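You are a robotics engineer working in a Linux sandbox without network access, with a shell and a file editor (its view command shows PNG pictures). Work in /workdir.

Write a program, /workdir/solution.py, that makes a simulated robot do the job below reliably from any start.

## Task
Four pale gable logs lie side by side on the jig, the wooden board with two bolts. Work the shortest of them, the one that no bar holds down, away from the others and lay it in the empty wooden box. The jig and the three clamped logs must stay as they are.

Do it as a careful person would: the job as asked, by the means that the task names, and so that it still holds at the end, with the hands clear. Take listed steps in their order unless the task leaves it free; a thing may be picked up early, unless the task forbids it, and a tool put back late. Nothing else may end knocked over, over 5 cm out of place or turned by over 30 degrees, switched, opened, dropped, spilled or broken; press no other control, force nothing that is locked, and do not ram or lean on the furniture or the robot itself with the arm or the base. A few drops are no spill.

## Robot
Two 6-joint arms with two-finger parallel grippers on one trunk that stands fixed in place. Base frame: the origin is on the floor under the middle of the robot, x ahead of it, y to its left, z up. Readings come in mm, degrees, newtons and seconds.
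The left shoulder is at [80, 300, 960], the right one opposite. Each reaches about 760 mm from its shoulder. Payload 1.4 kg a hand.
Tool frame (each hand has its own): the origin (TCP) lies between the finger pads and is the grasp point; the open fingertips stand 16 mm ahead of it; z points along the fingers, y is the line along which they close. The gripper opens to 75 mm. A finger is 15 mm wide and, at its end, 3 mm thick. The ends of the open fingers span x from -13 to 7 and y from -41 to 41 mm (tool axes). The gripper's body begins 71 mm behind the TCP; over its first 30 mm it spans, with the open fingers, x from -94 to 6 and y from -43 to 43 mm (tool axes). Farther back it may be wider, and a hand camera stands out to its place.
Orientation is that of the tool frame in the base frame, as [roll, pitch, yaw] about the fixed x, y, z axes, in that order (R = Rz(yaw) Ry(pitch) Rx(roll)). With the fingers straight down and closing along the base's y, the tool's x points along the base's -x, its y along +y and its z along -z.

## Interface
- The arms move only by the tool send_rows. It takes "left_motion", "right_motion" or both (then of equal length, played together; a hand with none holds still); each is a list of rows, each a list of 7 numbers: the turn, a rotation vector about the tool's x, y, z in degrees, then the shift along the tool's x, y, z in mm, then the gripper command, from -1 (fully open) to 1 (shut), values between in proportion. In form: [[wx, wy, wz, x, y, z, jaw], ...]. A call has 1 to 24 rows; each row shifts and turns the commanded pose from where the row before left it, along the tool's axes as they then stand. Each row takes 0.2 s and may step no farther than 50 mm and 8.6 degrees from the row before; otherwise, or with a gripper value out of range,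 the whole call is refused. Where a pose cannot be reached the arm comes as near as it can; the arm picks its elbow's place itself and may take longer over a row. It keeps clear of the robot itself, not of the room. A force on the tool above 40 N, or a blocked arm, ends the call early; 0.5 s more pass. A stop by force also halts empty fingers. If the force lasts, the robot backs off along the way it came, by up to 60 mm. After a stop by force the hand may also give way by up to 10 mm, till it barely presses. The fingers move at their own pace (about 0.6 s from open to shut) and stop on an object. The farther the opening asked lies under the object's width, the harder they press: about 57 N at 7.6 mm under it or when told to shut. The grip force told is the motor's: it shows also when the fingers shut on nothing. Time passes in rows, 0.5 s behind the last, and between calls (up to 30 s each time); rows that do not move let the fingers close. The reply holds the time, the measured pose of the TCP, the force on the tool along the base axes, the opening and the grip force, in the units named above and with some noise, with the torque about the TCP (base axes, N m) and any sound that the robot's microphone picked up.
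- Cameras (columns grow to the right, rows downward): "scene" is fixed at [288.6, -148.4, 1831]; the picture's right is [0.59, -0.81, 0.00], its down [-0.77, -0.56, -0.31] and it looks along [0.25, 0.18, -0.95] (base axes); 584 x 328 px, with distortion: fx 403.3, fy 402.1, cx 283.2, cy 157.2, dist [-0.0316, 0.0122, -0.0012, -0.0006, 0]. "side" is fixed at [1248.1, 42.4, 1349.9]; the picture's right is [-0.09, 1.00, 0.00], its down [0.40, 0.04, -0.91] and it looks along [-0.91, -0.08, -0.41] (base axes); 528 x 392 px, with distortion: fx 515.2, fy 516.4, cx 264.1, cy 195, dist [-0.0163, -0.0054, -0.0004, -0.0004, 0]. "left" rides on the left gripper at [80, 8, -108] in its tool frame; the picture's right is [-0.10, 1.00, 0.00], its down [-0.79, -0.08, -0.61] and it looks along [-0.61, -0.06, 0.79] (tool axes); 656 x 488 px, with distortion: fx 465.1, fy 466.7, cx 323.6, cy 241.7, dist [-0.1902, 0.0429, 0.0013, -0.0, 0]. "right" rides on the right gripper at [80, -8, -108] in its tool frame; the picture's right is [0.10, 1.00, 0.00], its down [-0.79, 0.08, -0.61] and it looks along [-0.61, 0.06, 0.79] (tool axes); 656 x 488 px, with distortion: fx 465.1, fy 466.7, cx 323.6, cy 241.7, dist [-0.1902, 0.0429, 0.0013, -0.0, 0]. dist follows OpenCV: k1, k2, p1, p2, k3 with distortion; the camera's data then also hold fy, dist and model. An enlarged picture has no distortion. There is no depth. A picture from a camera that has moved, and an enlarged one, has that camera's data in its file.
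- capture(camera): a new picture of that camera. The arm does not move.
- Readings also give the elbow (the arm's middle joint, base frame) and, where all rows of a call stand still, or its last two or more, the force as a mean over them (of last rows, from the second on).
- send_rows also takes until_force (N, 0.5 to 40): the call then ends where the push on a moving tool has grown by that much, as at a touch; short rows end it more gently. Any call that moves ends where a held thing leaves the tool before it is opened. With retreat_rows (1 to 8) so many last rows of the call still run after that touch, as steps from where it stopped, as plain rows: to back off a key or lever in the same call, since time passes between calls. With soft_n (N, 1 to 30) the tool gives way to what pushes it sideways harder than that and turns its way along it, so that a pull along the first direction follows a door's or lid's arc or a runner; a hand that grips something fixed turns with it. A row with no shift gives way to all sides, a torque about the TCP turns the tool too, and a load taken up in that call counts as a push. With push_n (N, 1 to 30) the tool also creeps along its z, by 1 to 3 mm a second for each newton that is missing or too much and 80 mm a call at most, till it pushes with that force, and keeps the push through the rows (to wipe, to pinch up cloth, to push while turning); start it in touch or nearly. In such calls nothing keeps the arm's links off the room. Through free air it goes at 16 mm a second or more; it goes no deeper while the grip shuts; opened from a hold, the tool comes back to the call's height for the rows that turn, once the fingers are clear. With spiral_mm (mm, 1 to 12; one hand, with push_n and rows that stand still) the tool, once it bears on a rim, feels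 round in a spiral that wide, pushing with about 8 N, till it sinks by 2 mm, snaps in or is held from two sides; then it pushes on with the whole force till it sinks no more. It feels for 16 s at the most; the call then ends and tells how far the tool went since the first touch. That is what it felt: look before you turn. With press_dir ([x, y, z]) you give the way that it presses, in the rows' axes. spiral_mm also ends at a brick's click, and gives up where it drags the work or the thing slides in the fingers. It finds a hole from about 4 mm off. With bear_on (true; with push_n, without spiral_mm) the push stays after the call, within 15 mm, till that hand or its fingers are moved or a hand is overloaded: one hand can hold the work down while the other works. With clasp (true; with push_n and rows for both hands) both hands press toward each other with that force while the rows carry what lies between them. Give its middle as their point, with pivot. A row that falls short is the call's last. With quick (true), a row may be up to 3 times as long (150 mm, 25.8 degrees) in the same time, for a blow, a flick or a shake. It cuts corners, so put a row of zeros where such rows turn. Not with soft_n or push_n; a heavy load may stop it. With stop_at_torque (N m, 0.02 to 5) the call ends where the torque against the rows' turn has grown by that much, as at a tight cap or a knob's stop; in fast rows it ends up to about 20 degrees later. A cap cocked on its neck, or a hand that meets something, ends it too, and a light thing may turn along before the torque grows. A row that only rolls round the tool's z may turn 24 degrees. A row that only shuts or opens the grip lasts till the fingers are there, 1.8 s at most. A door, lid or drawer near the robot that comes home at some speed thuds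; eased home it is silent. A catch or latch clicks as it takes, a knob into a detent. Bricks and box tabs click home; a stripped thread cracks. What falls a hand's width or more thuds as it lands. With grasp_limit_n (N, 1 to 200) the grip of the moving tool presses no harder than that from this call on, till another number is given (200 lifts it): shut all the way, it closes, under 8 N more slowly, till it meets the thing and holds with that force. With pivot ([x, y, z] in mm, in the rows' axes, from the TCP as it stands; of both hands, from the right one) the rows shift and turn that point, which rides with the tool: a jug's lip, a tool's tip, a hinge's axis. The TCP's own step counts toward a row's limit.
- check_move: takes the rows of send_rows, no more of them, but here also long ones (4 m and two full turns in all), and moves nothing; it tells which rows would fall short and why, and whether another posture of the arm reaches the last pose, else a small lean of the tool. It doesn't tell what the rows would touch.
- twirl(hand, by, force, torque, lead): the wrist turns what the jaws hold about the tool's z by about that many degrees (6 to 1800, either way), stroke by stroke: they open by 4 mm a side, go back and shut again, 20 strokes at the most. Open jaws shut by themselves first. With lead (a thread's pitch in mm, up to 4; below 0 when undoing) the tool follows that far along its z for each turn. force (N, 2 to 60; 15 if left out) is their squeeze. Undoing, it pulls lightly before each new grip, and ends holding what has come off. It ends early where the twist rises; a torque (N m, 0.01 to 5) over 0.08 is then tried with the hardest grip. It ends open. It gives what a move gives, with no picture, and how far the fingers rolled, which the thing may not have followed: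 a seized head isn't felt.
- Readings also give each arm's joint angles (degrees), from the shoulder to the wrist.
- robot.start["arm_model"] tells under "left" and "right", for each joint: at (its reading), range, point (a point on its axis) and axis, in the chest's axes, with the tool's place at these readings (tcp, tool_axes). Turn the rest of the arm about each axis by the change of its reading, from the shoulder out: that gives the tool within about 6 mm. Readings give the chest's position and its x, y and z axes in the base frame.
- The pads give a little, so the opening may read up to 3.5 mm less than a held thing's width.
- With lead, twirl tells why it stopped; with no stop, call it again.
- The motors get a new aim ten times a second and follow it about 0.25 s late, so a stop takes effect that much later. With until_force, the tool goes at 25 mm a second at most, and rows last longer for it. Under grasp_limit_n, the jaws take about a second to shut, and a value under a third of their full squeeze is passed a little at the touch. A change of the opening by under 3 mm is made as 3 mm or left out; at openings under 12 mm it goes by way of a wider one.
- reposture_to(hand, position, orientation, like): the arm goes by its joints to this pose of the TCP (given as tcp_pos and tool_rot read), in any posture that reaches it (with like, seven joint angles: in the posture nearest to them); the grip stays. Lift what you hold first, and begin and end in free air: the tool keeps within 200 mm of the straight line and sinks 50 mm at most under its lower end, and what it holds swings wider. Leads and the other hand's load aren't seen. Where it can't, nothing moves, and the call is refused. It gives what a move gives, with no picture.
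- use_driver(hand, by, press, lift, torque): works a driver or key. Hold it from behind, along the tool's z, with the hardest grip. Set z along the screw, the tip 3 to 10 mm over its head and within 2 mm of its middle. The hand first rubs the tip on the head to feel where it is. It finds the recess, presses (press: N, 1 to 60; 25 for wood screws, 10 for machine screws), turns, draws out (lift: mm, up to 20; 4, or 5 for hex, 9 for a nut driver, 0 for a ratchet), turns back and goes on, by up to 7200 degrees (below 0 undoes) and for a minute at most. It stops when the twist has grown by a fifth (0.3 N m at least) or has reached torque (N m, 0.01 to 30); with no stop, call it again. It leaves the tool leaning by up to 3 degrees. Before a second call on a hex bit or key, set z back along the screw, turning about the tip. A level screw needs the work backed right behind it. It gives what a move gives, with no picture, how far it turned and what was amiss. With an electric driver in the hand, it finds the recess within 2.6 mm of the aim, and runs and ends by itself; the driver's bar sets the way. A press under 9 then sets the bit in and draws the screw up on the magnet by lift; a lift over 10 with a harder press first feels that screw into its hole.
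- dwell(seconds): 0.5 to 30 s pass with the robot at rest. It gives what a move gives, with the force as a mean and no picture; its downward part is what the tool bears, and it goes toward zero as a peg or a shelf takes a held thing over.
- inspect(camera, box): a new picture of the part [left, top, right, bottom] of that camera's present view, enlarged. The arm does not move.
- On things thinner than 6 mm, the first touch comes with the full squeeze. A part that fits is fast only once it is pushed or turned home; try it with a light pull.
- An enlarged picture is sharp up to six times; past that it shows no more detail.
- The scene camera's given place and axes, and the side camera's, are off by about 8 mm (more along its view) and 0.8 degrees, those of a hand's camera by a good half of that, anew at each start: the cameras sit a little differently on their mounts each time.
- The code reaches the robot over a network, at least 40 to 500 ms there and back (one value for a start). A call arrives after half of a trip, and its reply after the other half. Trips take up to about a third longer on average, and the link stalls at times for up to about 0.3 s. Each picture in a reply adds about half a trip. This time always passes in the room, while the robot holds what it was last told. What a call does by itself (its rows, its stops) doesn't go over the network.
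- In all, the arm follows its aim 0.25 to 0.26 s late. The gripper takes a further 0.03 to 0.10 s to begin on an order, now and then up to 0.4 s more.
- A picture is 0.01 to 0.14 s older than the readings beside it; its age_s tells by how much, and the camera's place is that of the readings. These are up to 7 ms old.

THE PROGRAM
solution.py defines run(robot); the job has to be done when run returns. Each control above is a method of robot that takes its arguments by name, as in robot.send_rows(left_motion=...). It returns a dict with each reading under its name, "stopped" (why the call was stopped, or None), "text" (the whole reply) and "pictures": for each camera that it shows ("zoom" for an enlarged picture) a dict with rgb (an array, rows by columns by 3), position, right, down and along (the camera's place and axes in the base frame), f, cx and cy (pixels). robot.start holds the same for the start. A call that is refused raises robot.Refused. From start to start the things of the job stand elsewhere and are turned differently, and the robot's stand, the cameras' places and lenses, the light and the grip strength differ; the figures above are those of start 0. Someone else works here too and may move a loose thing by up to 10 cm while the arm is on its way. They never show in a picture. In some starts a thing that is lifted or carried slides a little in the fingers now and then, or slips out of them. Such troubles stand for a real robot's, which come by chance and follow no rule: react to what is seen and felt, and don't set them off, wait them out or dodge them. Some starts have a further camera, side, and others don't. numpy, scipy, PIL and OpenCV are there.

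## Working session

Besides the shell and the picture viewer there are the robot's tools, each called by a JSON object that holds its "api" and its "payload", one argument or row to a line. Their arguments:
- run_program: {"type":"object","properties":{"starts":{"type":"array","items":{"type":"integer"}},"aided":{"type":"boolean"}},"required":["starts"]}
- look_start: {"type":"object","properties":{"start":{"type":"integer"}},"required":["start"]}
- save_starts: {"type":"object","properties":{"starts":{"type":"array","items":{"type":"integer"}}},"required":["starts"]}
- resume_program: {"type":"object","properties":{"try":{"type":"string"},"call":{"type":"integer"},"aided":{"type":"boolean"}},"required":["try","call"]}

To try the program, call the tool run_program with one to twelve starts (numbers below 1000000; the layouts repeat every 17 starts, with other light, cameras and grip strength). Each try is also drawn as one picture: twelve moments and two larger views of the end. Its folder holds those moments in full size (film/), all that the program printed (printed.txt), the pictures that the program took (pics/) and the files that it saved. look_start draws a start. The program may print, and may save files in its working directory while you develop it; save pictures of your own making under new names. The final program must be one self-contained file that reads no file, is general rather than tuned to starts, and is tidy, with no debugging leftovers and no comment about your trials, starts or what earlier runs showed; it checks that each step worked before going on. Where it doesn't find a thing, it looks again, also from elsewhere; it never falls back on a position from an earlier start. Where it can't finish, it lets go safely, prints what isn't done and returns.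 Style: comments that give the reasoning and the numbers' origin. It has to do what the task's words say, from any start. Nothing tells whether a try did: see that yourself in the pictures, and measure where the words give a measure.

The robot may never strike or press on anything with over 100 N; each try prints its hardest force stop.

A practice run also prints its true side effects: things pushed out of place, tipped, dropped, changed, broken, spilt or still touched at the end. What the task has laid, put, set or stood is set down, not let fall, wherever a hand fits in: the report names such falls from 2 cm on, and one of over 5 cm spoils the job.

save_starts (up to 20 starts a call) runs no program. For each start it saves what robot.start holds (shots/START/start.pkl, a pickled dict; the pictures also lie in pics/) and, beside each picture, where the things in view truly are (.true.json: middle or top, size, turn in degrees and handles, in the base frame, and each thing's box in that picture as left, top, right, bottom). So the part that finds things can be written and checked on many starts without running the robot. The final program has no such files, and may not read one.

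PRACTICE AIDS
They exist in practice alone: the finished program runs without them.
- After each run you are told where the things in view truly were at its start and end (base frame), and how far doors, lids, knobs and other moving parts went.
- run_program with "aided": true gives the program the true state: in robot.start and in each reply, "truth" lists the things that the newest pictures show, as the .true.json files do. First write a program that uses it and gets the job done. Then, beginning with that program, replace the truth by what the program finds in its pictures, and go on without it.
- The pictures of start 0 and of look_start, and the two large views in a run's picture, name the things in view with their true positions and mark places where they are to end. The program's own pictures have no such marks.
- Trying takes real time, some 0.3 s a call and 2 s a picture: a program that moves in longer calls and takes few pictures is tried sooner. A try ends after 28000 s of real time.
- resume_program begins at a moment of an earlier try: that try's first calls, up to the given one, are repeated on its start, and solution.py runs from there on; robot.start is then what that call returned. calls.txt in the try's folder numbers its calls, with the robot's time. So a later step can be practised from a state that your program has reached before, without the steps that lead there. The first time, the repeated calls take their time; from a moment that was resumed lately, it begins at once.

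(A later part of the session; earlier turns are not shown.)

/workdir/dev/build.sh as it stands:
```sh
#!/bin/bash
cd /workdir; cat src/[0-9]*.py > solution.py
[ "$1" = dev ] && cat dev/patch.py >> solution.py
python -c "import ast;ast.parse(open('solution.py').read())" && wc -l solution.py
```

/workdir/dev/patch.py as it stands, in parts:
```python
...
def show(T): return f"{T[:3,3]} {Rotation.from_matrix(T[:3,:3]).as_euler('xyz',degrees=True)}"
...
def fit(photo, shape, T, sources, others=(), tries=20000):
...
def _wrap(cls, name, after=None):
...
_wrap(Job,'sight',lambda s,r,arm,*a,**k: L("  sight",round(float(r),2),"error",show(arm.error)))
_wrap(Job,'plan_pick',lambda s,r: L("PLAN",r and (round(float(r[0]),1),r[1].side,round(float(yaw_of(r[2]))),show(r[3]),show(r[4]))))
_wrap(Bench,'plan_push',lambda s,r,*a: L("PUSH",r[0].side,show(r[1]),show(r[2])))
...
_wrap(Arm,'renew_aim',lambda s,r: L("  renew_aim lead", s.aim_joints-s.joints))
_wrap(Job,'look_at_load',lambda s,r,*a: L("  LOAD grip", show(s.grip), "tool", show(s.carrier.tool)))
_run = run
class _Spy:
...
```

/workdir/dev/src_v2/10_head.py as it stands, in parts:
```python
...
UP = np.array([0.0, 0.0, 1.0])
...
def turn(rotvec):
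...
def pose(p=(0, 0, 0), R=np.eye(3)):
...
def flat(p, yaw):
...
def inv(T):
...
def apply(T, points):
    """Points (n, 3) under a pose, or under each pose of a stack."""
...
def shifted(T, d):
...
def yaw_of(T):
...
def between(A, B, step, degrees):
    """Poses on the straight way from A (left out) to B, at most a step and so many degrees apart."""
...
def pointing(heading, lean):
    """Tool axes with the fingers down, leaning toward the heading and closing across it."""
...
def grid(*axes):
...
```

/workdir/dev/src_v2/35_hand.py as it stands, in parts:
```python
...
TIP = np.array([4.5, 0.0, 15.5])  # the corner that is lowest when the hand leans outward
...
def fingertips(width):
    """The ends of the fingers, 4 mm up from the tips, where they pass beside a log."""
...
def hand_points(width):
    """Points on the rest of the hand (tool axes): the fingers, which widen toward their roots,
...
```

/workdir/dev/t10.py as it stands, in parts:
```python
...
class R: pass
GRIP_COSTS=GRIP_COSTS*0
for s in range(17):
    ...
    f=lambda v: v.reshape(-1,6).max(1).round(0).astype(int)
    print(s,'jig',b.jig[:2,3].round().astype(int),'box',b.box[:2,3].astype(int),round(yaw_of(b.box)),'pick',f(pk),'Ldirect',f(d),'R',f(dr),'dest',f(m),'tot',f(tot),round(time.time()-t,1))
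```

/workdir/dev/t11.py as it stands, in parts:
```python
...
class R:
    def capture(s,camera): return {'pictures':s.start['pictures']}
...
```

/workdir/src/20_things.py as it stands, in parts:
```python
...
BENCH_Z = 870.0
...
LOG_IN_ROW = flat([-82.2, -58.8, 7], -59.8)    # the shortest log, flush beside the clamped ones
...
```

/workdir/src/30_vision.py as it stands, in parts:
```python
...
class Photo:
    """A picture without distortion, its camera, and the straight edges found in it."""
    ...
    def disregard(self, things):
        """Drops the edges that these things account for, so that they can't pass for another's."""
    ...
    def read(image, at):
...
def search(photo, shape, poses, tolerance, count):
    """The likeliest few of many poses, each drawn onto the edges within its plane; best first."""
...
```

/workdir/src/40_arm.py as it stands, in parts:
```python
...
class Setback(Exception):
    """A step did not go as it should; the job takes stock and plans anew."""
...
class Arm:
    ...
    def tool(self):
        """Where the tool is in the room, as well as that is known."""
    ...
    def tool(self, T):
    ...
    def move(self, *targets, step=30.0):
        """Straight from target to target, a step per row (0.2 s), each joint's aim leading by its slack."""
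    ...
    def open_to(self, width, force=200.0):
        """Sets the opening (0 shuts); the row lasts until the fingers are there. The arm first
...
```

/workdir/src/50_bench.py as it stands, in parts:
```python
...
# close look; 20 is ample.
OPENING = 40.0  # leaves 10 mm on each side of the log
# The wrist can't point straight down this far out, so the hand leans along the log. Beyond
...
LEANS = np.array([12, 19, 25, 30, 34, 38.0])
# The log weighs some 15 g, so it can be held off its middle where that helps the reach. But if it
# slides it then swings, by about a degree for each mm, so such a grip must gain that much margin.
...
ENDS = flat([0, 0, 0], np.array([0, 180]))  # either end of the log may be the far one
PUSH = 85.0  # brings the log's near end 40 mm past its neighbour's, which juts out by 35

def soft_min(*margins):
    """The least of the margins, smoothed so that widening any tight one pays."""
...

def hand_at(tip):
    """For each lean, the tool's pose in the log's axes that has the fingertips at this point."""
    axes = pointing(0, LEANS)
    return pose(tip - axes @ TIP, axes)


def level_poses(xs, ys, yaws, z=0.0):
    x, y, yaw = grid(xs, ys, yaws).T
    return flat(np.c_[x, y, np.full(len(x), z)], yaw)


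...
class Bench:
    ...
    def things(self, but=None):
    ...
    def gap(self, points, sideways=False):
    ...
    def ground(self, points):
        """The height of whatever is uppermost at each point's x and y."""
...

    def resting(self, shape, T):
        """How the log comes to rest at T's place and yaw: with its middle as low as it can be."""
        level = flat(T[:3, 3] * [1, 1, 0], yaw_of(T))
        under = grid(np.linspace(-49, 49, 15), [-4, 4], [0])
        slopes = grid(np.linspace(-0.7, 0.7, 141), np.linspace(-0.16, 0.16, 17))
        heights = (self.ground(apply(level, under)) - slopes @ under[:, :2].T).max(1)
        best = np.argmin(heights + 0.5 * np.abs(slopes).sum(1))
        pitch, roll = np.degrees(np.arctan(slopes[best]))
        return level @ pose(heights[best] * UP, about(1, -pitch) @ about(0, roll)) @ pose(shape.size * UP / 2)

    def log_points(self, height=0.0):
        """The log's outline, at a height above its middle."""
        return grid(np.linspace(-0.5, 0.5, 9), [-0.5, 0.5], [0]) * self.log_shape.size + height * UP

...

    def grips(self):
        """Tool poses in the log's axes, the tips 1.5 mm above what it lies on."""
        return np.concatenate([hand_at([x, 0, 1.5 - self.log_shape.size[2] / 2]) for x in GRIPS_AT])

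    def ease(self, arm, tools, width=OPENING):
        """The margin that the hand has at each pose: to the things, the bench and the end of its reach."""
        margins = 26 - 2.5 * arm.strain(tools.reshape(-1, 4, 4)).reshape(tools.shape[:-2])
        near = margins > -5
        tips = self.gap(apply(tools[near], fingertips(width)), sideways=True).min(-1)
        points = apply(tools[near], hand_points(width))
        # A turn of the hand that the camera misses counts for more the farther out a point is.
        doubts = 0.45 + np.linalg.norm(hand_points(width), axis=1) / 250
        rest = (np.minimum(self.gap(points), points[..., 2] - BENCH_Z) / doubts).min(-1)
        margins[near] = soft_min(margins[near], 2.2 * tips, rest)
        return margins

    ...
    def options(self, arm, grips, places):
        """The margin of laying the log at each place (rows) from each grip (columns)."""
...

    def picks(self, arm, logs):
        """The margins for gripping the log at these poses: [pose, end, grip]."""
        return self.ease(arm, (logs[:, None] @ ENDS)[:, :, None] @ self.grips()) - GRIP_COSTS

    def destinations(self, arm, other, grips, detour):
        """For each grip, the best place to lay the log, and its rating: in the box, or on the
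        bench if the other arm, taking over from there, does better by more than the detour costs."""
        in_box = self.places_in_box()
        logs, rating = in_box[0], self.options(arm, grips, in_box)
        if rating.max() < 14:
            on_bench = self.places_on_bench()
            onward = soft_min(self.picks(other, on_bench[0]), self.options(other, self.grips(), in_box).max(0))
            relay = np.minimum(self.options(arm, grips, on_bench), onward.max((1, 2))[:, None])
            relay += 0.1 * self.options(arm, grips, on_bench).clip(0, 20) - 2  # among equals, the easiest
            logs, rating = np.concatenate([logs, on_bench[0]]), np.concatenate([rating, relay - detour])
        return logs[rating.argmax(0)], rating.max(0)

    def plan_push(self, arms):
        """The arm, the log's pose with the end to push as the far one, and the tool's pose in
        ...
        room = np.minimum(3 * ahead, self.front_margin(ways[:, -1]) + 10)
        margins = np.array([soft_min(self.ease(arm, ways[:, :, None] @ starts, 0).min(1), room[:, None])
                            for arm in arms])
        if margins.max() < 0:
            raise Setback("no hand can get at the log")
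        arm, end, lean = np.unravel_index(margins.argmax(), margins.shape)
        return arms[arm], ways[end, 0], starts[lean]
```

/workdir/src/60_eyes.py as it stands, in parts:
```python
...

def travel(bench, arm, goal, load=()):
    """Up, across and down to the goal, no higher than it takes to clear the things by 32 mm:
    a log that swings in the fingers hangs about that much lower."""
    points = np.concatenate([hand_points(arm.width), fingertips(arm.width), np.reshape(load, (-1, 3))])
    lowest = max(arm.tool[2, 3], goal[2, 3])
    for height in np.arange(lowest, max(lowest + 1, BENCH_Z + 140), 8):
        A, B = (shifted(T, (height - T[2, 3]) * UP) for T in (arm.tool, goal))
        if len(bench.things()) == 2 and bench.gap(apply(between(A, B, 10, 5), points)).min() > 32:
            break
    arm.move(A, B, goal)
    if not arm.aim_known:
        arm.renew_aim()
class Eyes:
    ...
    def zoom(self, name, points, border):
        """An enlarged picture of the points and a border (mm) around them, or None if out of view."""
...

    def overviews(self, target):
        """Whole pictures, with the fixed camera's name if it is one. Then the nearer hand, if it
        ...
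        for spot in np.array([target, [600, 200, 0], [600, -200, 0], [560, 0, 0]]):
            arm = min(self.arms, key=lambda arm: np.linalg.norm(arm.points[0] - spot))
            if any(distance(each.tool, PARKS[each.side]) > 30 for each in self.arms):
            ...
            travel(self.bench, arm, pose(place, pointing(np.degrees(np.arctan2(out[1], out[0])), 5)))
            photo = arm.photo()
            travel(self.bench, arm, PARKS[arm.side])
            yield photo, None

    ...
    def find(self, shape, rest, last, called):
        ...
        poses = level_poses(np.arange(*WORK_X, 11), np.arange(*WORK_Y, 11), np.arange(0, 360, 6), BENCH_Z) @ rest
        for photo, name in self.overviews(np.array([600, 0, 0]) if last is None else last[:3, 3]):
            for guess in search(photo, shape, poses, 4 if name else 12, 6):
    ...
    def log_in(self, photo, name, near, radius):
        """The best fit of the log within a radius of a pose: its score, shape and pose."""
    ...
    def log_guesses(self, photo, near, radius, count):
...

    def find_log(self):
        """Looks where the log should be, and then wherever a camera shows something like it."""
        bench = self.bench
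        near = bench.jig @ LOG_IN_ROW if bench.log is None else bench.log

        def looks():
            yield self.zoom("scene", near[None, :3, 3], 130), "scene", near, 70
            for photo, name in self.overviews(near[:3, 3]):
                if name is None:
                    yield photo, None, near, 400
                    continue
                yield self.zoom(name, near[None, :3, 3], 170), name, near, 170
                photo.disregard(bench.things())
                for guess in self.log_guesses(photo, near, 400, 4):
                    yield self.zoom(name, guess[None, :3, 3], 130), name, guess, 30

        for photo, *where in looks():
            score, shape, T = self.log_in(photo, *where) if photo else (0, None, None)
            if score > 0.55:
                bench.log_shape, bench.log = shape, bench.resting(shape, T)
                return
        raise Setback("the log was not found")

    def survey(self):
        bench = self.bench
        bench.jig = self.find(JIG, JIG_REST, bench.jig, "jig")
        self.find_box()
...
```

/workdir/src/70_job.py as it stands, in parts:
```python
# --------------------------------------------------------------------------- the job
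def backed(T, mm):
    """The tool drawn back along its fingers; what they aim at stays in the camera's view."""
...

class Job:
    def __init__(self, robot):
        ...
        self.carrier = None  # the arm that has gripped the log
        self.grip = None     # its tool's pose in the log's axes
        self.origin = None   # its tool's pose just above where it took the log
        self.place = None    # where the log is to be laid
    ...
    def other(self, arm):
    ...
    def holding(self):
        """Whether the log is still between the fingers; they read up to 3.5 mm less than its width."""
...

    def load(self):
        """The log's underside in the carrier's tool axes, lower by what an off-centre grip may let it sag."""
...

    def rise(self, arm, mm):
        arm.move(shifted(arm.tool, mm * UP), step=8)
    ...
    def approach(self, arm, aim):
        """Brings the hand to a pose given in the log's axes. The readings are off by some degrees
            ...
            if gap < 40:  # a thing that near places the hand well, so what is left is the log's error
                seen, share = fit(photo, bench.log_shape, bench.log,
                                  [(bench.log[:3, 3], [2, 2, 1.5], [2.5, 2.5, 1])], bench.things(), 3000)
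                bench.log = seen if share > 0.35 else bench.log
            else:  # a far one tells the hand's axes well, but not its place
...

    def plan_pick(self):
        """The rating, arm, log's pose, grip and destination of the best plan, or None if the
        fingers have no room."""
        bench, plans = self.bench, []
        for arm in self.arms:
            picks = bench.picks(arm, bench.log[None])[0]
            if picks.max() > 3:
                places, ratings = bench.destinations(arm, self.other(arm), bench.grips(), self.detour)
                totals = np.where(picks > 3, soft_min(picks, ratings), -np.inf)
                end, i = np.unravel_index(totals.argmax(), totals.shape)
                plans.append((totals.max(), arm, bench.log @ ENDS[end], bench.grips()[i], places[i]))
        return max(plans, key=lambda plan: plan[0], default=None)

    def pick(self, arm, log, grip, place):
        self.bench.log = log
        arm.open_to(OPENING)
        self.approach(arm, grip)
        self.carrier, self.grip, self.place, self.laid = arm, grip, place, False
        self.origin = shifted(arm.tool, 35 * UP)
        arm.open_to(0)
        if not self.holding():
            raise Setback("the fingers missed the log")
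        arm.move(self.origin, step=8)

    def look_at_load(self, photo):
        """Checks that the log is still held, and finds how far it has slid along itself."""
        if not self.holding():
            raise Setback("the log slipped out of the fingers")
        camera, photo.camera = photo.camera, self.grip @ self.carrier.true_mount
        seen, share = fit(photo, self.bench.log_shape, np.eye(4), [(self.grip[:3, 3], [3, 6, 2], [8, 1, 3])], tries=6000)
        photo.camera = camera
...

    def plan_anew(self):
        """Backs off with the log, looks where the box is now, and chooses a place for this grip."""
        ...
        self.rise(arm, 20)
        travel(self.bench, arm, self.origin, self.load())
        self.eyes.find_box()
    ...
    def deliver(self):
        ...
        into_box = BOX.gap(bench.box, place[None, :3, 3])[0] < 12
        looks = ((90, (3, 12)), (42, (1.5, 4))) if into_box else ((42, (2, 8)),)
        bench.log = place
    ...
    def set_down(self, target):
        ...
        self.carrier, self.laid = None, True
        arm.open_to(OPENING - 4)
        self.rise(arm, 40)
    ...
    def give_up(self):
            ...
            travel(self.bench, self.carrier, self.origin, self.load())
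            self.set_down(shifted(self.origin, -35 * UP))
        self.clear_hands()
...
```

View /workdir/runs/020_start30/film.png

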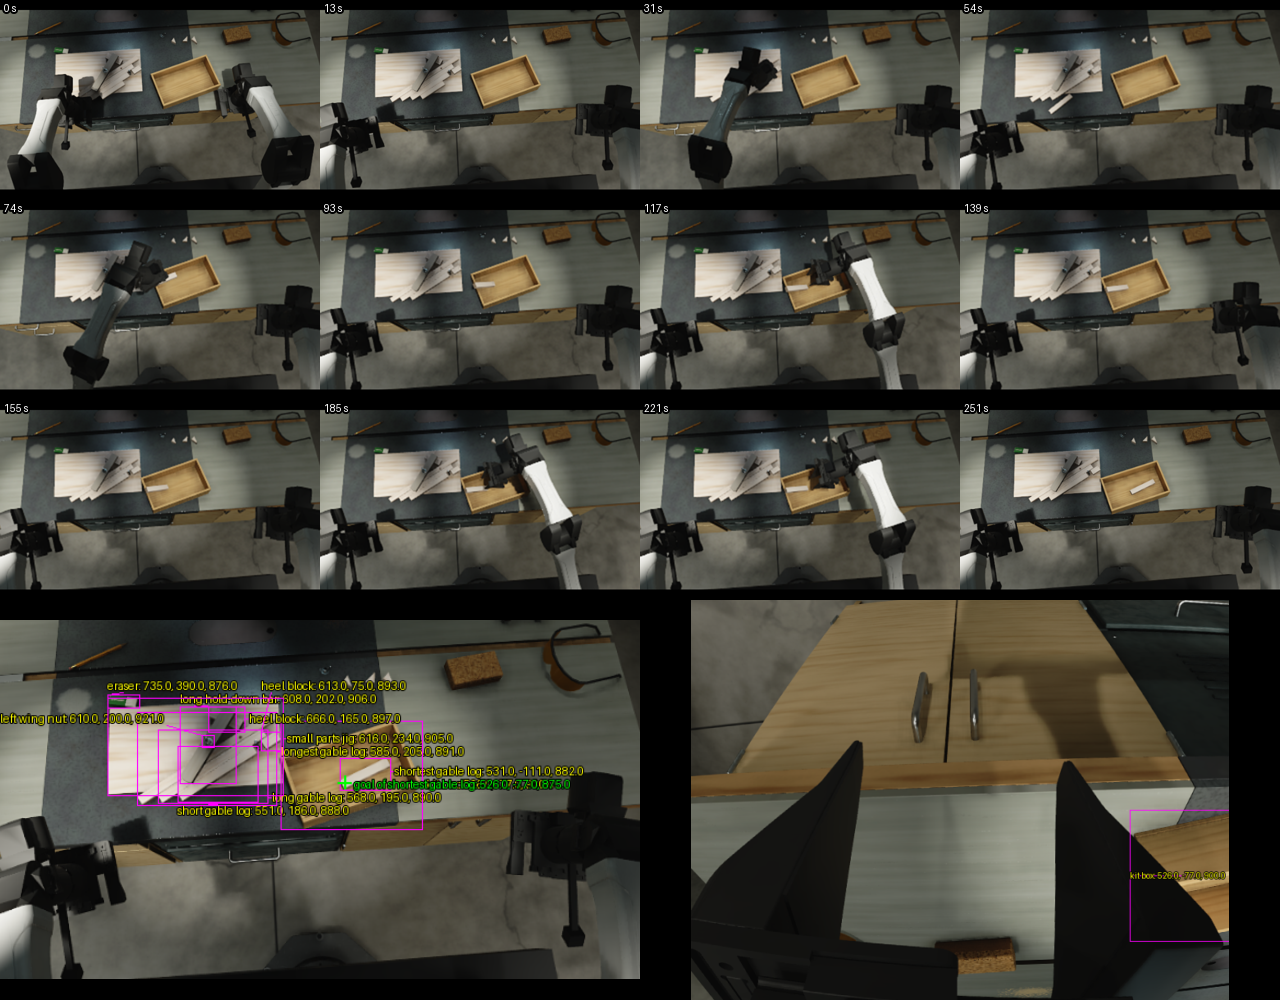

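```bash
cd /workdir && python dev/sum.py 020_start32 020_start33 | grep -A2 "FAKE\|^   PLAN (" | grep -v "^--\|!!\|S box" | cut -c1-150 | head -50; echo; for d in runs/017_* runs/019_*; do awk '/^deliver/{f=1} f&&/fit#.* h/{print $3,$5,$6,$7,$8; f=0}' $d/log.txt | tr '\n' '|'; echo; done
```

```text
   PLAN (9.9, 'left', -50, '[-40.9 0. 9.9] [180. 34. 180.]', '[540. -24. 877.] [0. 0. 0.]')
   TEXT FAKE DROP at [509.6 172.7 958.7] [-179.9 33.6 139. ]
   TRUE log [528, 132, 877] -42 0 [870, 884]
   PLAN (10.7, 'left', -42, '[-8. 0. 9.5] [180. 38. 180.]', '[540. -24. 877.] [0. 0. 0.]')
   TEXT FAKE DROP at [527.9 -18.3 936.1] [-179.7 38. 178.6]
   TRUE log [527, -21, 880] -2 90 [870, 889]
   PLAN (14.2, 'right', -2, '[-8. 0. 7.1] [180. 38. 180.]', '[ 613.9 -229.2 884.4] [ 0. 0. 65.]')
   TEXT FAKE DROP at [559. -84.6 986.1] [-179.9 36.9 -158.7]
   TRUE log [554, -97, 940] 21 90 [930, 949]
   PLAN (15.5, 'right', 20, '[-8. 0. 7.1] [180. 38. 180.]', '[ 613.9 -229.1 884.4] [ 0. 0. 65.]')
   TEXT FAKE BOX [ 598. -203.6 870. ] [ 0. 0. -95.] -> [ 559.8 -220.4 870. ] [ 0. 0. -94.8]
   TRUE log [574, -235, 972] 65 90 [962, 983]
   TRUE log [602, -241, 920] 64 90 [910, 930]
   PLAN (12, 'left', -51, '[-28. 0. 9.5] [180. 38. 180.]', '[492. 120. 877.] [ 0. 0. 60.]')
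   TEXT FAKE DROP at [477.2 186.3 957.7] [-180. 36.9 174.4]
   TRUE log [487, 179, 882] -27 174 [870, 895]
   PLAN (15.3, 'left', -27, '[-0.8 0. 10.6] [180. 12. 180.]', '[492. 104. 877.] [ 0. 0. 72.]')
   TRUE log [473, 100, 914] 71 180 [907, 921]
   TRUE log [473, 101, 877] 71 180 [870, 884]
   PLAN (18.6, 'right', 70, '[-8. 0. 9.5] [180. 38. 180.]', '[ 554.7 -128.7 882. ] [ 0. 0. 50.3]')
   TEXT FAKE DROP at [506.7 26. 988.8] [ 179.3 37.2 -115.9]
   TRUE log [469, 31, 877] 73 180 [870, 884]
   PLAN (14.3, 'right', 73, '[-2.8 0. 10.6] [180. 19. 180.]', '[ 552.8 -113.8 882. ] [ 0. 0. 60.3]')
   TEXT FAKE DROP at [ 546.2 -108.2 990.3] [-176.6 22.6 -117.9]
   TRUE log [531, -103, 882] 61 180 [875, 889]
   PLAN (17.4, 'right', 61, '[-2.8 0. 10.6] [180. 19. 180.]', '[ 546.8 -124.2 882. ] [ 0. 0. 60.3]')
   TEXT FAKE BOX [ 558.7 -103.4 870. ] [ 0. 0. -119.7] -> [ 461.1 -123.1 870. ] [ 0. 0. -121.5]
   TRUE log [433, -147, 972] 59 179 [965, 980]
   TRUE kit box [541, -108, 900] -120 0 [870, 930]

0.63 [-6.5 0.8 0.4] [-0.7|0.59 [-4.9 -4.4 -3.2] [-0.|
0.56 [ -7.1 -13.1 -4.1]|0.65 [-5.7 7.4 1. ]|
0.71 [ -1.7 -14.4 12.5]|0.58 [ 4.3 3.3 -1.7]|
0.51 [-0.9 -8.7 1.2] [-1.8|0.53 [-1. 5.8 1.7] [|
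0.52 [0.3 1.6 3.2] [|0.60 [ -8.4 -11. -6.5]|0.63 [ 0.3 -3.2 -0.8]|
0.60 [-2.6 13.6 23.9] [|0.54 [ 7.8 -12.2 -4.6]|
0.42 [-3.3 -0.5 0. ]|0.57 [ 1.8 -4.6 -2.4]|
0.62 [ 4.2 8.9 -2.7]|0.57 [ 0.5 6.5 -7.9]|0.55 [ 0.7 0.9 -2.6]|
0.70 [-1.3 -2.3 1.4] [|0.55 [ 4.6 4.6 -2.|
0.64 [ 6.7 7.2 10.5]|
0.69 [ -9.5 -10.9 -10.2]|0.64 [3.9 6.9 5.2] [|
0.55 [ 3.5 -8.3 8.7]|0.58 [ 4.4 3.6 -2.6]|
```

```bash
cd /workdir && cp -r src dev/src_v3 && python - <<'E'
def sub(s,a,b,new):
    i=s.index(a); j=s.index(b,i) if b else len(s); return s[:i]+new+s[j:]
p='src/50_bench.py'; s=open(p).read()
s=s.replace("OPENING = 40.0  # leaves 10 mm on each side of the log","OPENING = 34.0  # leaves 7.5 mm on each side of the log")
s=sub(s,"# The log weighs some 15 g","ENDS = ",'''# The log weighs some 15 g, so it can be held off its middle where there is no other room. But it
# swings if it slips from such a grip, toward the bench's edge if held by its near end. So these
# grips (mm from the middle) must gain that much margin.
GRIPS_AT = np.array([-2, -22, 20, -36.0])
GRIP_COSTS = np.repeat([0, 9, 5, 15], len(LEANS))
''')
s=sub(s,"def hand_at(tip):","def level_poses",'''def hand_at(tips, heading=0.0):
    """For each lean, the tool's pose that has the fingertips at this point."""
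    axes = pointing(np.asarray(heading)[..., None], LEANS)
    return pose(np.asarray(tips)[..., None, :] - axes @ TIP, axes)


def backed(T, mm):
    """The tool drawn back along its fingers; what they aim at stays in the camera's view."""
    return T @ pose(np.multiply.outer(mm, -UP))


''')
s=sub(s,"    def resting(","    def log_points",'''    def resting(self, shape, T):
        """How the log comes to rest at T's place and yaw: with its middle as low as it can be."""
        length, width, height = shape.size
        level = flat(T[:3, 3] * [1, 1, 0], yaw_of(T))
        under = grid(np.arange(-54, 54.1, 1.5), [-0.3 * width, 0.3 * width], [0])
        pitch, roll = np.radians(grid(np.arange(-50, 50.1, 0.5), np.arange(-9, 9.1, 1.5))).T[..., None]
        beneath = np.abs(under[:, 0] - height / 2 * np.sin(pitch)) < length / 2 * np.cos(pitch) - 1
        rise = under[:, 0] * np.tan(pitch) + under[:, 1] * np.tan(roll) - height / 2 / np.cos(pitch)
        middles = np.where(beneath, self.ground(apply(level, under)) - rise, 0).max(1)
        best = np.argmin(middles + 0.5 * (np.abs(pitch) + np.abs(roll))[:, 0])
        return level @ pose(middles[best] * UP, turn([0, -pitch[best, 0], 0]) @ turn([roll[best, 0], 0, 0]))

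''')
s=sub(s,"    def grips(self):","    def ease",'''    def grips(self, logs=np.eye(4)):
        """The tool's poses for gripping the log at these poses, the tips 1.5 mm above its underside.
        The lean counts from the vertical however the log is tilted."""
        tips = apply(logs, grid(GRIPS_AT, [0], [1.5 - self.log_shape.size[2] / 2]))
        return hand_at(tips, yaw_of(logs)[..., None]).reshape(logs.shape[:-2] + (-1, 4, 4))

''')
s=sub(s,"    def picks(","    def destinations",'''    def picks(self, arm, logs, way_in=WAY_IN):
        """The margins for gripping the log at these poses, the way in included: [pose, end, grip]."""
        tools = self.grips(logs[:, None] @ ENDS)
        return self.ease(arm, backed(tools[..., None, :, :], way_in)).min(-1)

''')
s=s.replace("PUSH = 85.0","WAY_IN = np.array([0, 15, 30, 50, 70.0])  # distances from the log at which the hand's approach is checked\nPUSH = 85.0")
s=sub(s,"            onward = soft_min(","            logs, rating = np.concatenate",'''            onward = soft_min(self.picks(other, on_bench[0], WAY_IN[:1]), self.options(other, self.grips(), in_box).max(0))
            laying = self.options(arm, grips, on_bench)
            relay = np.minimum(laying, (onward - GRIP_COSTS).max((1, 2))[:, None])
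            relay += 0.1 * laying.clip(0, 20) - 2  # among equals, the easiest
''')
s=sub(s,"        margins = np.array([soft_min(self.ease(arm, ways","        arm, end, lean",'''        tools = np.concatenate([ways[:, :, None] @ starts, ways[:, :1, None] @ backed(starts, WAY_IN[:, None])], 1)
        margins = np.array([soft_min(self.ease(arm, tools, 0).min(1), room[:, None]) for arm in arms])
        if margins.max() < 0 or abs(self.log[2, 0]) > 0.25:  # a log that leans on something can't be drawn along
            raise Setback("no hand can get at the log")
''')
open(p,'w').write(s)

p='src/60_eyes.py'; s=open(p).read()
s=sub(s,"def travel(","    arm.move(A, B, goal)",'''def travel(bench, arm, goal, load=()):
    """Up, across and down to the goal, no higher than it takes to clear the things. An empty hand
    may be 20 mm off. One with a load has had a close look and is at most 10 off; it stays low,
    so that a log that slips doesn't fall far."""
    points = np.concatenate([hand_points(arm.width), fingertips(arm.width), np.reshape(load, (-1, 3))])
    lowest, clearance = max(arm.tool[2, 3], goal[2, 3]), 17 if len(load) else 32
    for height in np.arange(lowest, max(lowest + 1, BENCH_Z + 140), 4):
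        A, B = (shifted(T, (height - T[2, 3]) * UP) for T in (arm.tool, goal))
        if len(bench.things()) == 2 and bench.gap(apply(between(A, B, 10, 5), points)).min() > clearance:
            break
''')
s=sub(s,"    def overviews(","            arm = min(",'''    def fixed_views(self):
        """A whole picture from each fixed camera, with its name."""
        for name in self.fixed:
            yield Photo(self.robot.capture(camera=name)["pictures"][name]), name

    def hand_views(self, target):
        """If the hands are free, the nearer one looks from 140 mm above the bench at the target,
        and then left, right and ahead."""
        for spot in np.array([target, [600, 200, 0], [600, -200, 0], [560, 0, 0]]):
''')
s=s.replace("        for photo, name in self.overviews(np.array([600, 0, 0]) if last is None else last[:3, 3]):",
"        target = np.array([600, 0, 0]) if last is None else last[:3, 3]\n        for photo, name in itertools.chain(self.fixed_views(), self.hand_views(target)):")
s=sub(s,"    def find_log(self):","    def survey",'''    def find_log(self):
        """Looks where the log should be, and then wherever a camera shows something like it. The log
        scores 0.6 to 0.9 and a rim or a clamped log up to 0.63, so a middling score needs a longer search."""
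        bench = self.bench
        near = bench.jig @ LOG_IN_ROW if bench.log is None else bench.log

        def fixed_looks():
            yield self.zoom("scene", near[None, :3, 3], 130), "scene", near, 70
            for photo, name in self.fixed_views():
                yield self.zoom(name, near[None, :3, 3], 170), name, near, 170
                photo.disregard(bench.things())
                for guess in self.log_guesses(photo, near, 400, 4):
                    yield self.zoom(name, guess[None, :3, 3], 130), name, guess, 30

        best = 0.0, None, None
        for looks in (fixed_looks(), ((*view, near, 400) for view in self.hand_views(near[:3, 3]))):
            for photo, *where in looks:
                best = max(best, self.log_in(photo, *where), key=lambda found: found[0]) if photo else best
                if best[0] > 0.68:
                    break
            if best[0] > 0.56:
                bench.log_shape, bench.log = best[1], bench.resting(*best[1:])
                return
        raise Setback("the log was not found")

''')
open(p,'w').write(s)

p='src/70_job.py'; s=open(p).read()
s=sub(s,"def backed(","class Job","")
s=s.replace('''        self.grip = None     # its tool's pose in the log's axes
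''','''        self.grip = None     # its tool's pose in the axes of the log, once that lies flat
        self.load = None     # the log's underside in its tool's axes
''')
s=sub(s,"    def load(self):","    def rise(","")
s=s.replace("self.load()","self.load")
s=sub(s,"                seen, share = fit(photo, bench.log_shape, bench.log,","                bench.log = seen",'''                # Either end may lie on an edge that it seemed to miss, or the other way round.
                ends = [(end, [2, 2, 0], 0) for end in apply(bench.log, grid([-50, 50], [0], [0]))]
                seen, share = fit(photo, bench.log_shape, bench.log,
                                  [(bench.log[:3, 3], [0.5, 0.5, 1.5], [2.5, 2.5, 0.7]), *ends], bench.things(), 3000)
''')
s=sub(s,"    def plan_pick(self):","    def plan_anew",'''    def plan_pick(self):
        """The margin, arm, log's pose, grip (its number) and destination of the best plan,
        or None if the fingers have no room."""
        bench, best, plan = self.bench, -np.inf, None
        for arm in self.arms:
            picks = bench.picks(arm, bench.log[None])[0]
            if picks.max() > 3:
                places, ratings = bench.destinations(arm, self.other(arm), bench.grips(), self.detour)
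                margins = soft_min(picks, ratings)
                merits = np.where(picks > 3, margins - GRIP_COSTS, -np.inf)
                end, i = np.unravel_index(merits.argmax(), merits.shape)
                if merits.max() > best:
                    best, plan = merits.max(), (margins[end, i], arm, bench.log @ ENDS[end], i, places[i])
        return plan

    def pick(self, arm, log, number, place):
        bench = self.bench
        bench.log, aim = log, inv(log) @ bench.grips(log)[number]
        arm.open_to(OPENING)
        self.approach(arm, aim)
        self.carrier, self.grip, self.place, self.laid = arm, bench.grips()[number], place, False
        # If it swings in an off-centre grip, its end hangs lower by about as much as it is off.
        self.load = apply(inv(aim), bench.log_points(-bench.log_shape.size[2] / 2 - abs(GRIPS_AT[number // len(LEANS)])))
        self.origin = shifted(arm.tool, 30 * UP)
        arm.open_to(0)
        if not self.holding():
            raise Setback("the fingers missed the log")
        arm.move(self.origin, step=8)

''')
s=s.replace('''            photo = arm.photo()
            self.look_at_load(photo)
''','''            if not self.holding():
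                raise Setback("the log slipped out of the fingers")
            photo = arm.photo()
''')
s=s.replace("((90, (3, 12)), (42, (1.5, 4))) if into_box else ((42, (2, 8)),)","((76, (3, 12)), (40, (1.5, 4))) if into_box else ((38, (2, 8)),)")
s=s.replace("arm.open_to(OPENING - 4)","arm.open_to(OPENING)").replace("shifted(self.origin, -35 * UP)","shifted(self.origin, -30 * UP)")
open(p,'w').write(s)
p='dev/patch.py'; s=open(p).read()
s=s.replace("show(r[3]),show(r[4])","int(GRIPS_AT[r[3]//6]),int(LEANS[r[3]%6]),show(r[4])")
s=sub(s,"_wrap(Job,'look_at_load'","_run = run","")
open(p,'w').write(s)
E
sed -i 's/^GRIP_COSTS=GRIP_COSTS\*0//; s/,round(time.time()-t,1))/,round(time.time()-t,1), "push",b.__setattr__("log",home) or (lambda r:(r[0].side,show(r[2])))(b.plan_push(arms)), b.picks(arms[0],home[None]).max().round(1))/' dev/t10.py; dev/build.sh dev; python dev/t10.py | cut -c1-220
```

```text
1298 solution.py
0 jig [668 230] box [ 563 -148] 116 pick [15 22  8 25] Ldirect [7 7 1 7] R [16 15 15 15] dest [12 12 12 12] tot [11 12  7 12] 12.9 push ('left', '[62.4  0.  11.9] rpy [180.  34. 180.]') -7.0
1 jig [618 280] box [ 501 -151] 84 pick [15 22  8 25] Ldirect [ 8  7 10  8] R [25 25 25 25] dest [18 18 18 18] tot [13 17  8 18] 17.1 push ('left', '[63.5  0.  12.2] rpy [180.  30. 180.]') -7.0
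2 jig [618 180] box [ 567 -278] 10 pick [15 22  8 25] Ldirect [-60 -44 -60 -33] R [25 25 24 25] dest [19 19 19 19] tot [14 18  8 19] 22.8 push ('left', '[63.5  0.  12.2] rpy [180.  30. 180.]') -7.0
3 jig [618 180] box [ 563 -208] -120 pick [15 22  8 25] Ldirect [-31 -17 -50  -8] R [25 25 22 25] dest [19 19 19 19] tot [14 18  8 18] 13.6 push ('left', '[63.5  0.  12.2] rpy [180.  30. 180.]') -7.0
4 jig [668 280] box [ 614 -109] -125 pick [15 22  8 25] Ldirect [-25 -11 -42  -4] R [22 23 20 23] dest [18 18 18 18] tot [13 16  8 17] 13.1 push ('left', '[62.4  0.  11.9] rpy [180.  34. 180.]') -7.0
5 jig [618 230] box [ 552 -136] -66 pick [15 22  8 25] Ldirect [12 12  7 13] R [16 15 15 15] dest [13 13 13 13] tot [11 12  7 13] 14.2 push ('left', '[63.5  0.  12.2] rpy [180.  30. 180.]') -7.0
6 jig [668 180] box [ 580 -299] -170 pick [15 22  8 25] Ldirect [-60 -60 -60 -54] R [25 25 23 25] dest [18 19 18 19] tot [13 17  8 18] 22.8 push ('left', '[61.4  0.  11.5] rpy [180.  38. 180.]') -7.0
7 jig [668 280] box [628 -59] -1 pick [15 22  8 25] Ldirect [3 4 1 4] R [22 22 18 23] dest [15 15 13 15] tot [12 14  7 15] 11.9 push ('left', '[62.4  0.  11.9] rpy [180.  34. 180.]') -7.0
8 jig [668 230] box [ 602 -129] -41 pick [15 22  8 25] Ldirect [ 4  5 -8  4] R [20 19 16 18] dest [13 13 13 13] tot [11 12  7 13] 9.5 push ('left', '[62.4  0.  11.9] rpy [180.  34. 180.]') -7.0
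9 jig [618 180] box [ 522 -278] -100 pick [15 22  8 25] Ldirect [-29 -15 -46  -6] R [25 25 25 25] dest [19 19 19 19] tot [14 18  8 19] 23.8 push ('left', '[63.5  0.  12.2] rpy [180.  30. 180.]') -7.0
10 jig [668 230] box [ 641 -127] 77 pick [15 22  8 25] Ldirect [-28 -14 -45  -7] R [10  8 11  9] dest [7 7 7 7] tot [6 6 4 7] 14.5 push ('left', '[62.4  0.  11.9] rpy [180.  34. 180.]') -7.0
11 jig [618 280] box [545 -73] 178 pick [15 22  8 25] Ldirect [21 21 16 21] R [24 25 21 25] dest [21 21 16 21] tot [14 18  7 20] 5.9 push ('left', '[63.5  0.  12.2] rpy [180.  30. 180.]') -7.0
12 jig [618 230] box [ 547 -150] -92 pick [15 22  8 25] Ldirect [2 2 1 3] R [22 24 20 23] dest [18 18 18 18] tot [13 16  8 17] 15.9 push ('left', '[63.5  0.  12.2] rpy [180.  30. 180.]') -7.0
13 jig [618 230] box [ 546 -120] 106 pick [15 22  8 25] Ldirect [14 13 10 13] R [16 15 15 15] dest [14 13 12 13] tot [11 12  7 13] 11.4 push ('left', '[63.5  0.  12.2] rpy [180.  30. 180.]') -7.0
14 jig [668 230] box [ 675 -161] 98 pick [15 22  8 25] Ldirect [-51 -34 -60 -24] R [ 8  4  0 -1] dest [5 5 5 5] tot [4 5 3 5] 17.3 push ('left', '[62.4  0.  11.9] rpy [180.  34. 180.]') -7.0
15 jig [668 180] box [ 585 -218] -95 pick [15 22  8 25] Ldirect [-28 -14 -45  -5] R [17 17 15 16] dest [14 14 14 14] tot [11 13  7 13] 13.4 push ('left', '[61.4  0.  11.5] rpy [180.  38. 180.]') -7.0
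16 jig [618 230] box [ 541 -108] -119 pick [15 22  8 25] Ldirect [ 8  5  3 -1] R [25 25 21 25] dest [17 17 17 17] tot [12 15  7 16] 14.5 push ('left', '[63.5  0.  12.2] rpy [180.  30. 180.]') -7.0
```

```bash
cd /workdir && dev/build.sh dev && cat dev/exp6.py >> solution.py
```

```text
1298 solution.py
```

{"api": "run_program", "payload": {
  "starts": [30,34,38,41,44],
  "aided": true
}}

```text
start 30: the program ran to its end; ended at 162 s after 93 calls; force stops 0; side effects: none; picture: runs/021_start30/film.png
truly, at the start (base frame, mm): shortest gable log middle [536.0, 171.0, 887.0], turned -60.0 degrees; kit box top [546.0, -120.0, 875.0], turned 106.0 degrees; short gable log middle [552.0, 181.0, 888.0], turned -60.0 degrees; long gable log middle [569.0, 191.0, 890.0], turned -60.0 degrees; longest gable log middle [586.0, 201.0, 891.0], turned -60.0 degrees; small parts jig middle [617.0, 230.0, 905.0], turned -90.0 degrees; kit box middle [546.0, -120.0, 900.0], turned 106.0 degrees; long hold-down bar middle [609.0, 197.0, 906.0], turned -33.0 degrees; left wing nut middle [611.0, 195.0, 921.0], turned -90.0 degrees; heel block middle [667.0, 161.0, 897.0], turned -120.0 degrees; heel block middle [615.0, 71.0, 893.0], turned -60.0 degrees; eraser middle [735.0, 390.0, 876.0], turned -102.0 degrees; sanding block middle [750.0, -370.0, 885.0], turned -82.0 degrees; pine offcut middle [741.0, -190.0, 877.0], turned -133.0 degrees; pine offcut middle [750.0, -145.0, 877.0], turned -9.0 degrees; pine offcut middle [744.0, -100.0, 877.0], turned -125.0 degrees
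truly, at the end (base frame, mm): shortest gable log middle [538.0, -145.0, 882.0], turned -58.0 degrees; kit box top [546.0, -120.0, 875.0], turned 106.0 degrees; short gable log middle [553.0, 181.0, 888.0], turned -60.0 degrees; long gable log middle [569.0, 191.0, 890.0], turned -60.0 degrees; longest gable log middle [586.0, 201.0, 891.0], turned -60.0 degrees; kit box middle [546.0, -120.0, 900.0], turned 106.0 degrees; left wing nut middle [611.0, 195.0, 921.0], turned -90.0 degrees; long hold-down bar middle [609.0, 197.0, 906.0], turned -33.0 degrees; small parts jig middle [617.0, 230.0, 905.0], turned -90.0 degrees; heel block middle [667.0, 161.0, 897.0], turned -120.0 degrees; heel block middle [615.0, 71.0, 893.0], turned -60.0 degrees
Setback: fake slip 1
Setback: fake slip 2
Setback: the log is not where it was seen
The shortest log lies in the box.

start 34: the program ran to its end; ended at 306 s after 178 calls; force stops 0; side effects: none; picture: runs/021_start34/film.png
truly, at the start (base frame, mm): shortest gable log middle [586.0, 171.0, 887.0], turned -60.0 degrees; kit box top [563.0, -148.0, 875.0], turned 116.0 degrees; kit box middle [563.0, -148.0, 900.0], turned 116.0 degrees; short gable log middle [602.0, 181.0, 888.0], turned -60.0 degrees; long gable log middle [619.0, 191.0, 890.0], turned -60.0 degrees; longest gable log middle [636.0, 201.0, 891.0], turned -60.0 degrees; long hold-down bar middle [659.0, 197.0, 906.0], turned -33.0 degrees; small parts jig middle [667.0, 230.0, 905.0], turned -90.0 degrees; left wing nut middle [661.0, 195.0, 921.0], turned -90.0 degrees; heel block middle [717.0, 161.0, 897.0], turned -120.0 degrees; heel block middle [665.0, 71.0, 893.0], turned -60.0 degrees; eraser middle [785.0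, 390.0, 876.0], turned -102.0 degrees; sanding block middle [800.0, -370.0, 885.0], turned -82.0 degrees; pine offcut middle [791.0, -190.0, 877.0], turned -133.0 degrees; pine offcut middle [800.0, -145.0, 877.0], turned -9.0 degrees; pine offcut middle [794.0, -100.0, 877.0], turned -125.0 degrees
truly, at the end (base frame, mm): shortest gable log middle [565.0, -127.0, 882.0], turned -44.0 degrees; kit box top [563.0, -148.0, 875.0], turned 116.0 degrees; kit box middle [563.0, -148.0, 900.0], turned 116.0 degrees; short gable log middle [603.0, 181.0, 888.0], turned -59.0 degrees; long gable log middle [619.0, 191.0, 890.0], turned -59.0 degrees; longest gable log middle [636.0, 201.0, 891.0], turned -60.0 degrees; long hold-down bar middle [659.0, 197.0, 906.0], turned -33.0 degrees; left wing nut middle [661.0, 195.0, 921.0], turned -90.0 degrees; small parts jig middle [667.0, 230.0, 905.0], turned -90.0 degrees
Setback: fake slip 1
Setback: fake slip 2
Setback: the log is not where it was seen
Setback: the log is not where it was seen
Setback: the log is not where it was seen
The shortest log lies in the box.

start 38: the program ran to its end; ended at 308 s after 171 calls; force stops 0; side effects: none; picture: runs/021_start38/film.png
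truly, at the start (base frame, mm): shortest gable log middle [586.0, 221.0, 887.0], turned -60.0 degrees; kit box top [614.0, -109.0, 875.0], turned -125.0 degrees; short gable log middle [602.0, 231.0, 888.0], turned -60.0 degrees; long gable log middle [619.0, 241.0, 890.0], turned -60.0 degrees; longest gable log middle [636.0, 251.0, 891.0], turned -60.0 degrees; long hold-down bar middle [659.0, 247.0, 906.0], turned -33.0 degrees; left wing nut middle [661.0, 245.0, 921.0], turned -90.0 degrees; small parts jig middle [667.0, 280.0, 905.0], turned -90.0 degrees; kit box middle [614.0, -109.0, 900.0], turned -125.0 degrees; heel block middle [665.0, 121.0, 893.0], turned -60.0 degrees; heel block middle [717.0, 211.0, 897.0], turned -120.0 degrees; sanding block middle [800.0, -320.0, 885.0], turned -82.0 degrees; eraser middle [785.0, 440.0, 876.0], turned -102.0 degrees; pine offcut middle [791.0, -140.0, 877.0], turned -133.0 degrees; pine offcut middle [800.0, -95.0, 877.0], turned -9.0 degrees
truly, at the end (base frame, mm): shortest gable log middle [609.0, -133.0, 882.0], turned 44.0 degrees; kit box top [614.0, -109.0, 875.0], turned -125.0 degrees; short gable log middle [602.0, 231.0, 888.0], turned -60.0 degrees; long gable log middle [619.0, 241.0, 890.0], turned -60.0 degrees; longest gable log middle [636.0, 251.0, 891.0], turned -60.0 degrees; left wing nut middle [661.0, 245.0, 921.0], turned -90.0 degrees; long hold-down bar middle [659.0, 247.0, 906.0], turned -33.0 degrees; small parts jig middle [667.0, 280.0, 905.0], turned -90.0 degrees; kit box middle [614.0, -109.0, 900.0], turned -125.0 degrees; heel block middle [664.0, 121.0, 893.0], turned -60.0 degrees; heel block middle [717.0, 211.0, 897.0], turned -120.0 degrees
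Setback: fake slip 1
Setback: fake slip 2
Setback: fake slip 3
Setback: the box is not where it was seen
The shortest log lies in the box.

start 41: the program ran to its end; ended at 170 s after 107 calls; force stops 0; side effects: none; picture: runs/021_start41/film.png
truly, at the start (base frame, mm): shortest gable log middle [586.0, 221.0, 887.0], turned -60.0 degrees; kit box top [628.0, -59.0, 875.0], turned -1.0 degrees; short gable log middle [602.0, 231.0, 888.0], turned -60.0 degrees; long gable log middle [619.0, 241.0, 890.0], turned -60.0 degrees; longest gable log middle [636.0, 251.0, 891.0], turned -60.0 degrees; long hold-down bar middle [659.0, 247.0, 906.0], turned -33.0 degrees; left wing nut middle [661.0, 245.0, 921.0], turned -90.0 degrees; small parts jig middle [667.0, 280.0, 905.0], turned -90.0 degrees; heel block middle [665.0, 121.0, 893.0], turned -60.0 degrees; heel block middle [717.0, 211.0, 897.0], turned -120.0 degrees; kit box middle [628.0, -59.0, 900.0], turned -1.0 degrees; sanding block middle [800.0, -320.0, 885.0], turned -82.0 degrees; eraser middle [785.0, 440.0, 876.0], turned -102.0 degrees; pine offcut middle [791.0, -140.0, 877.0], turned -133.0 degrees; pine offcut middle [800.0, -95.0, 877.0], turned -9.0 degrees
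truly, at the end (base frame, mm): shortest gable log middle [586.0, -42.0, 882.0], turned -18.0 degrees; kit box top [628.0, -59.0, 875.0], turned -1.0 degrees; short gable log middle [602.0, 231.0, 888.0], turned -60.0 degrees; long gable log middle [619.0, 241.0, 890.0], turned -60.0 degrees; longest gable log middle [636.0, 251.0, 891.0], turned -60.0 degrees; long hold-down bar middle [659.0, 248.0, 906.0], turned -33.0 degrees; left wing nut middle [661.0, 245.0, 921.0], turned -90.0 degrees; small parts jig middle [667.0, 280.0, 905.0], turned -90.0 degrees; heel block middle [664.0, 121.0, 893.0], turned -60.0 degrees; kit box middle [628.0, -59.0, 900.0], turned -1.0 degrees
Setback: fake slip 1
Setback: fake slip 2
The shortest log lies in the box.

start 44: the program ran to its end; ended at 233 s after 123 calls; force stops 0; side effects: none; picture: runs/021_start44/film.png
truly, at the start (base frame, mm): shortest gable log middle [586.0, 171.0, 887.0], turned -60.0 degrees; kit box top [641.0, -127.0, 875.0], turned 77.0 degrees; short gable log middle [602.0, 181.0, 888.0], turned -60.0 degrees; long gable log middle [619.0, 191.0, 890.0], turned -60.0 degrees; longest gable log middle [636.0, 201.0, 891.0], turned -60.0 degrees; long hold-down bar middle [659.0, 197.0, 906.0], turned -33.0 degrees; small parts jig middle [667.0, 230.0, 905.0], turned -90.0 degrees; left wing nut middle [661.0, 195.0, 921.0], turned -90.0 degrees; kit box middle [641.0, -127.0, 900.0], turned 77.0 degrees; heel block middle [717.0, 161.0, 897.0], turned -120.0 degrees; heel block middle [665.0, 71.0, 893.0], turned -60.0 degrees; eraser middle [785.0, 390.0, 876.0], turned -102.0 degrees; sanding block middle [800.0, -370.0, 885.0], turned -82.0 degrees; pine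 offcut middle [791.0, -190.0, 877.0], turned -133.0 degrees; pine offcut middle [800.0, -145.0, 877.0], turned -9.0 degrees; pine offcut middle [794.0, -100.0, 877.0], turned -125.0 degrees
truly, at the end (base frame, mm): shortest gable log middle [598.0, -104.0, 882.0], turned -104.0 degrees; kit box top [641.0, -127.0, 875.0], turned 77.0 degrees; short gable log middle [603.0, 181.0, 888.0], turned -60.0 degrees; long gable log middle [619.0, 191.0, 890.0], turned -60.0 degrees; longest gable log middle [636.0, 201.0, 891.0], turned -60.0 degrees; long hold-down bar middle [659.0, 197.0, 906.0], turned -33.0 degrees; left wing nut middle [661.0, 195.0, 921.0], turned -90.0 degrees; small parts jig middle [667.0, 230.0, 905.0], turned -90.0 degrees; kit box middle [641.0, -127.0, 900.0], turned 77.0 degrees
Setback: fake slip 1
Setback: the log was not found
The shortest log lies in the box.
```

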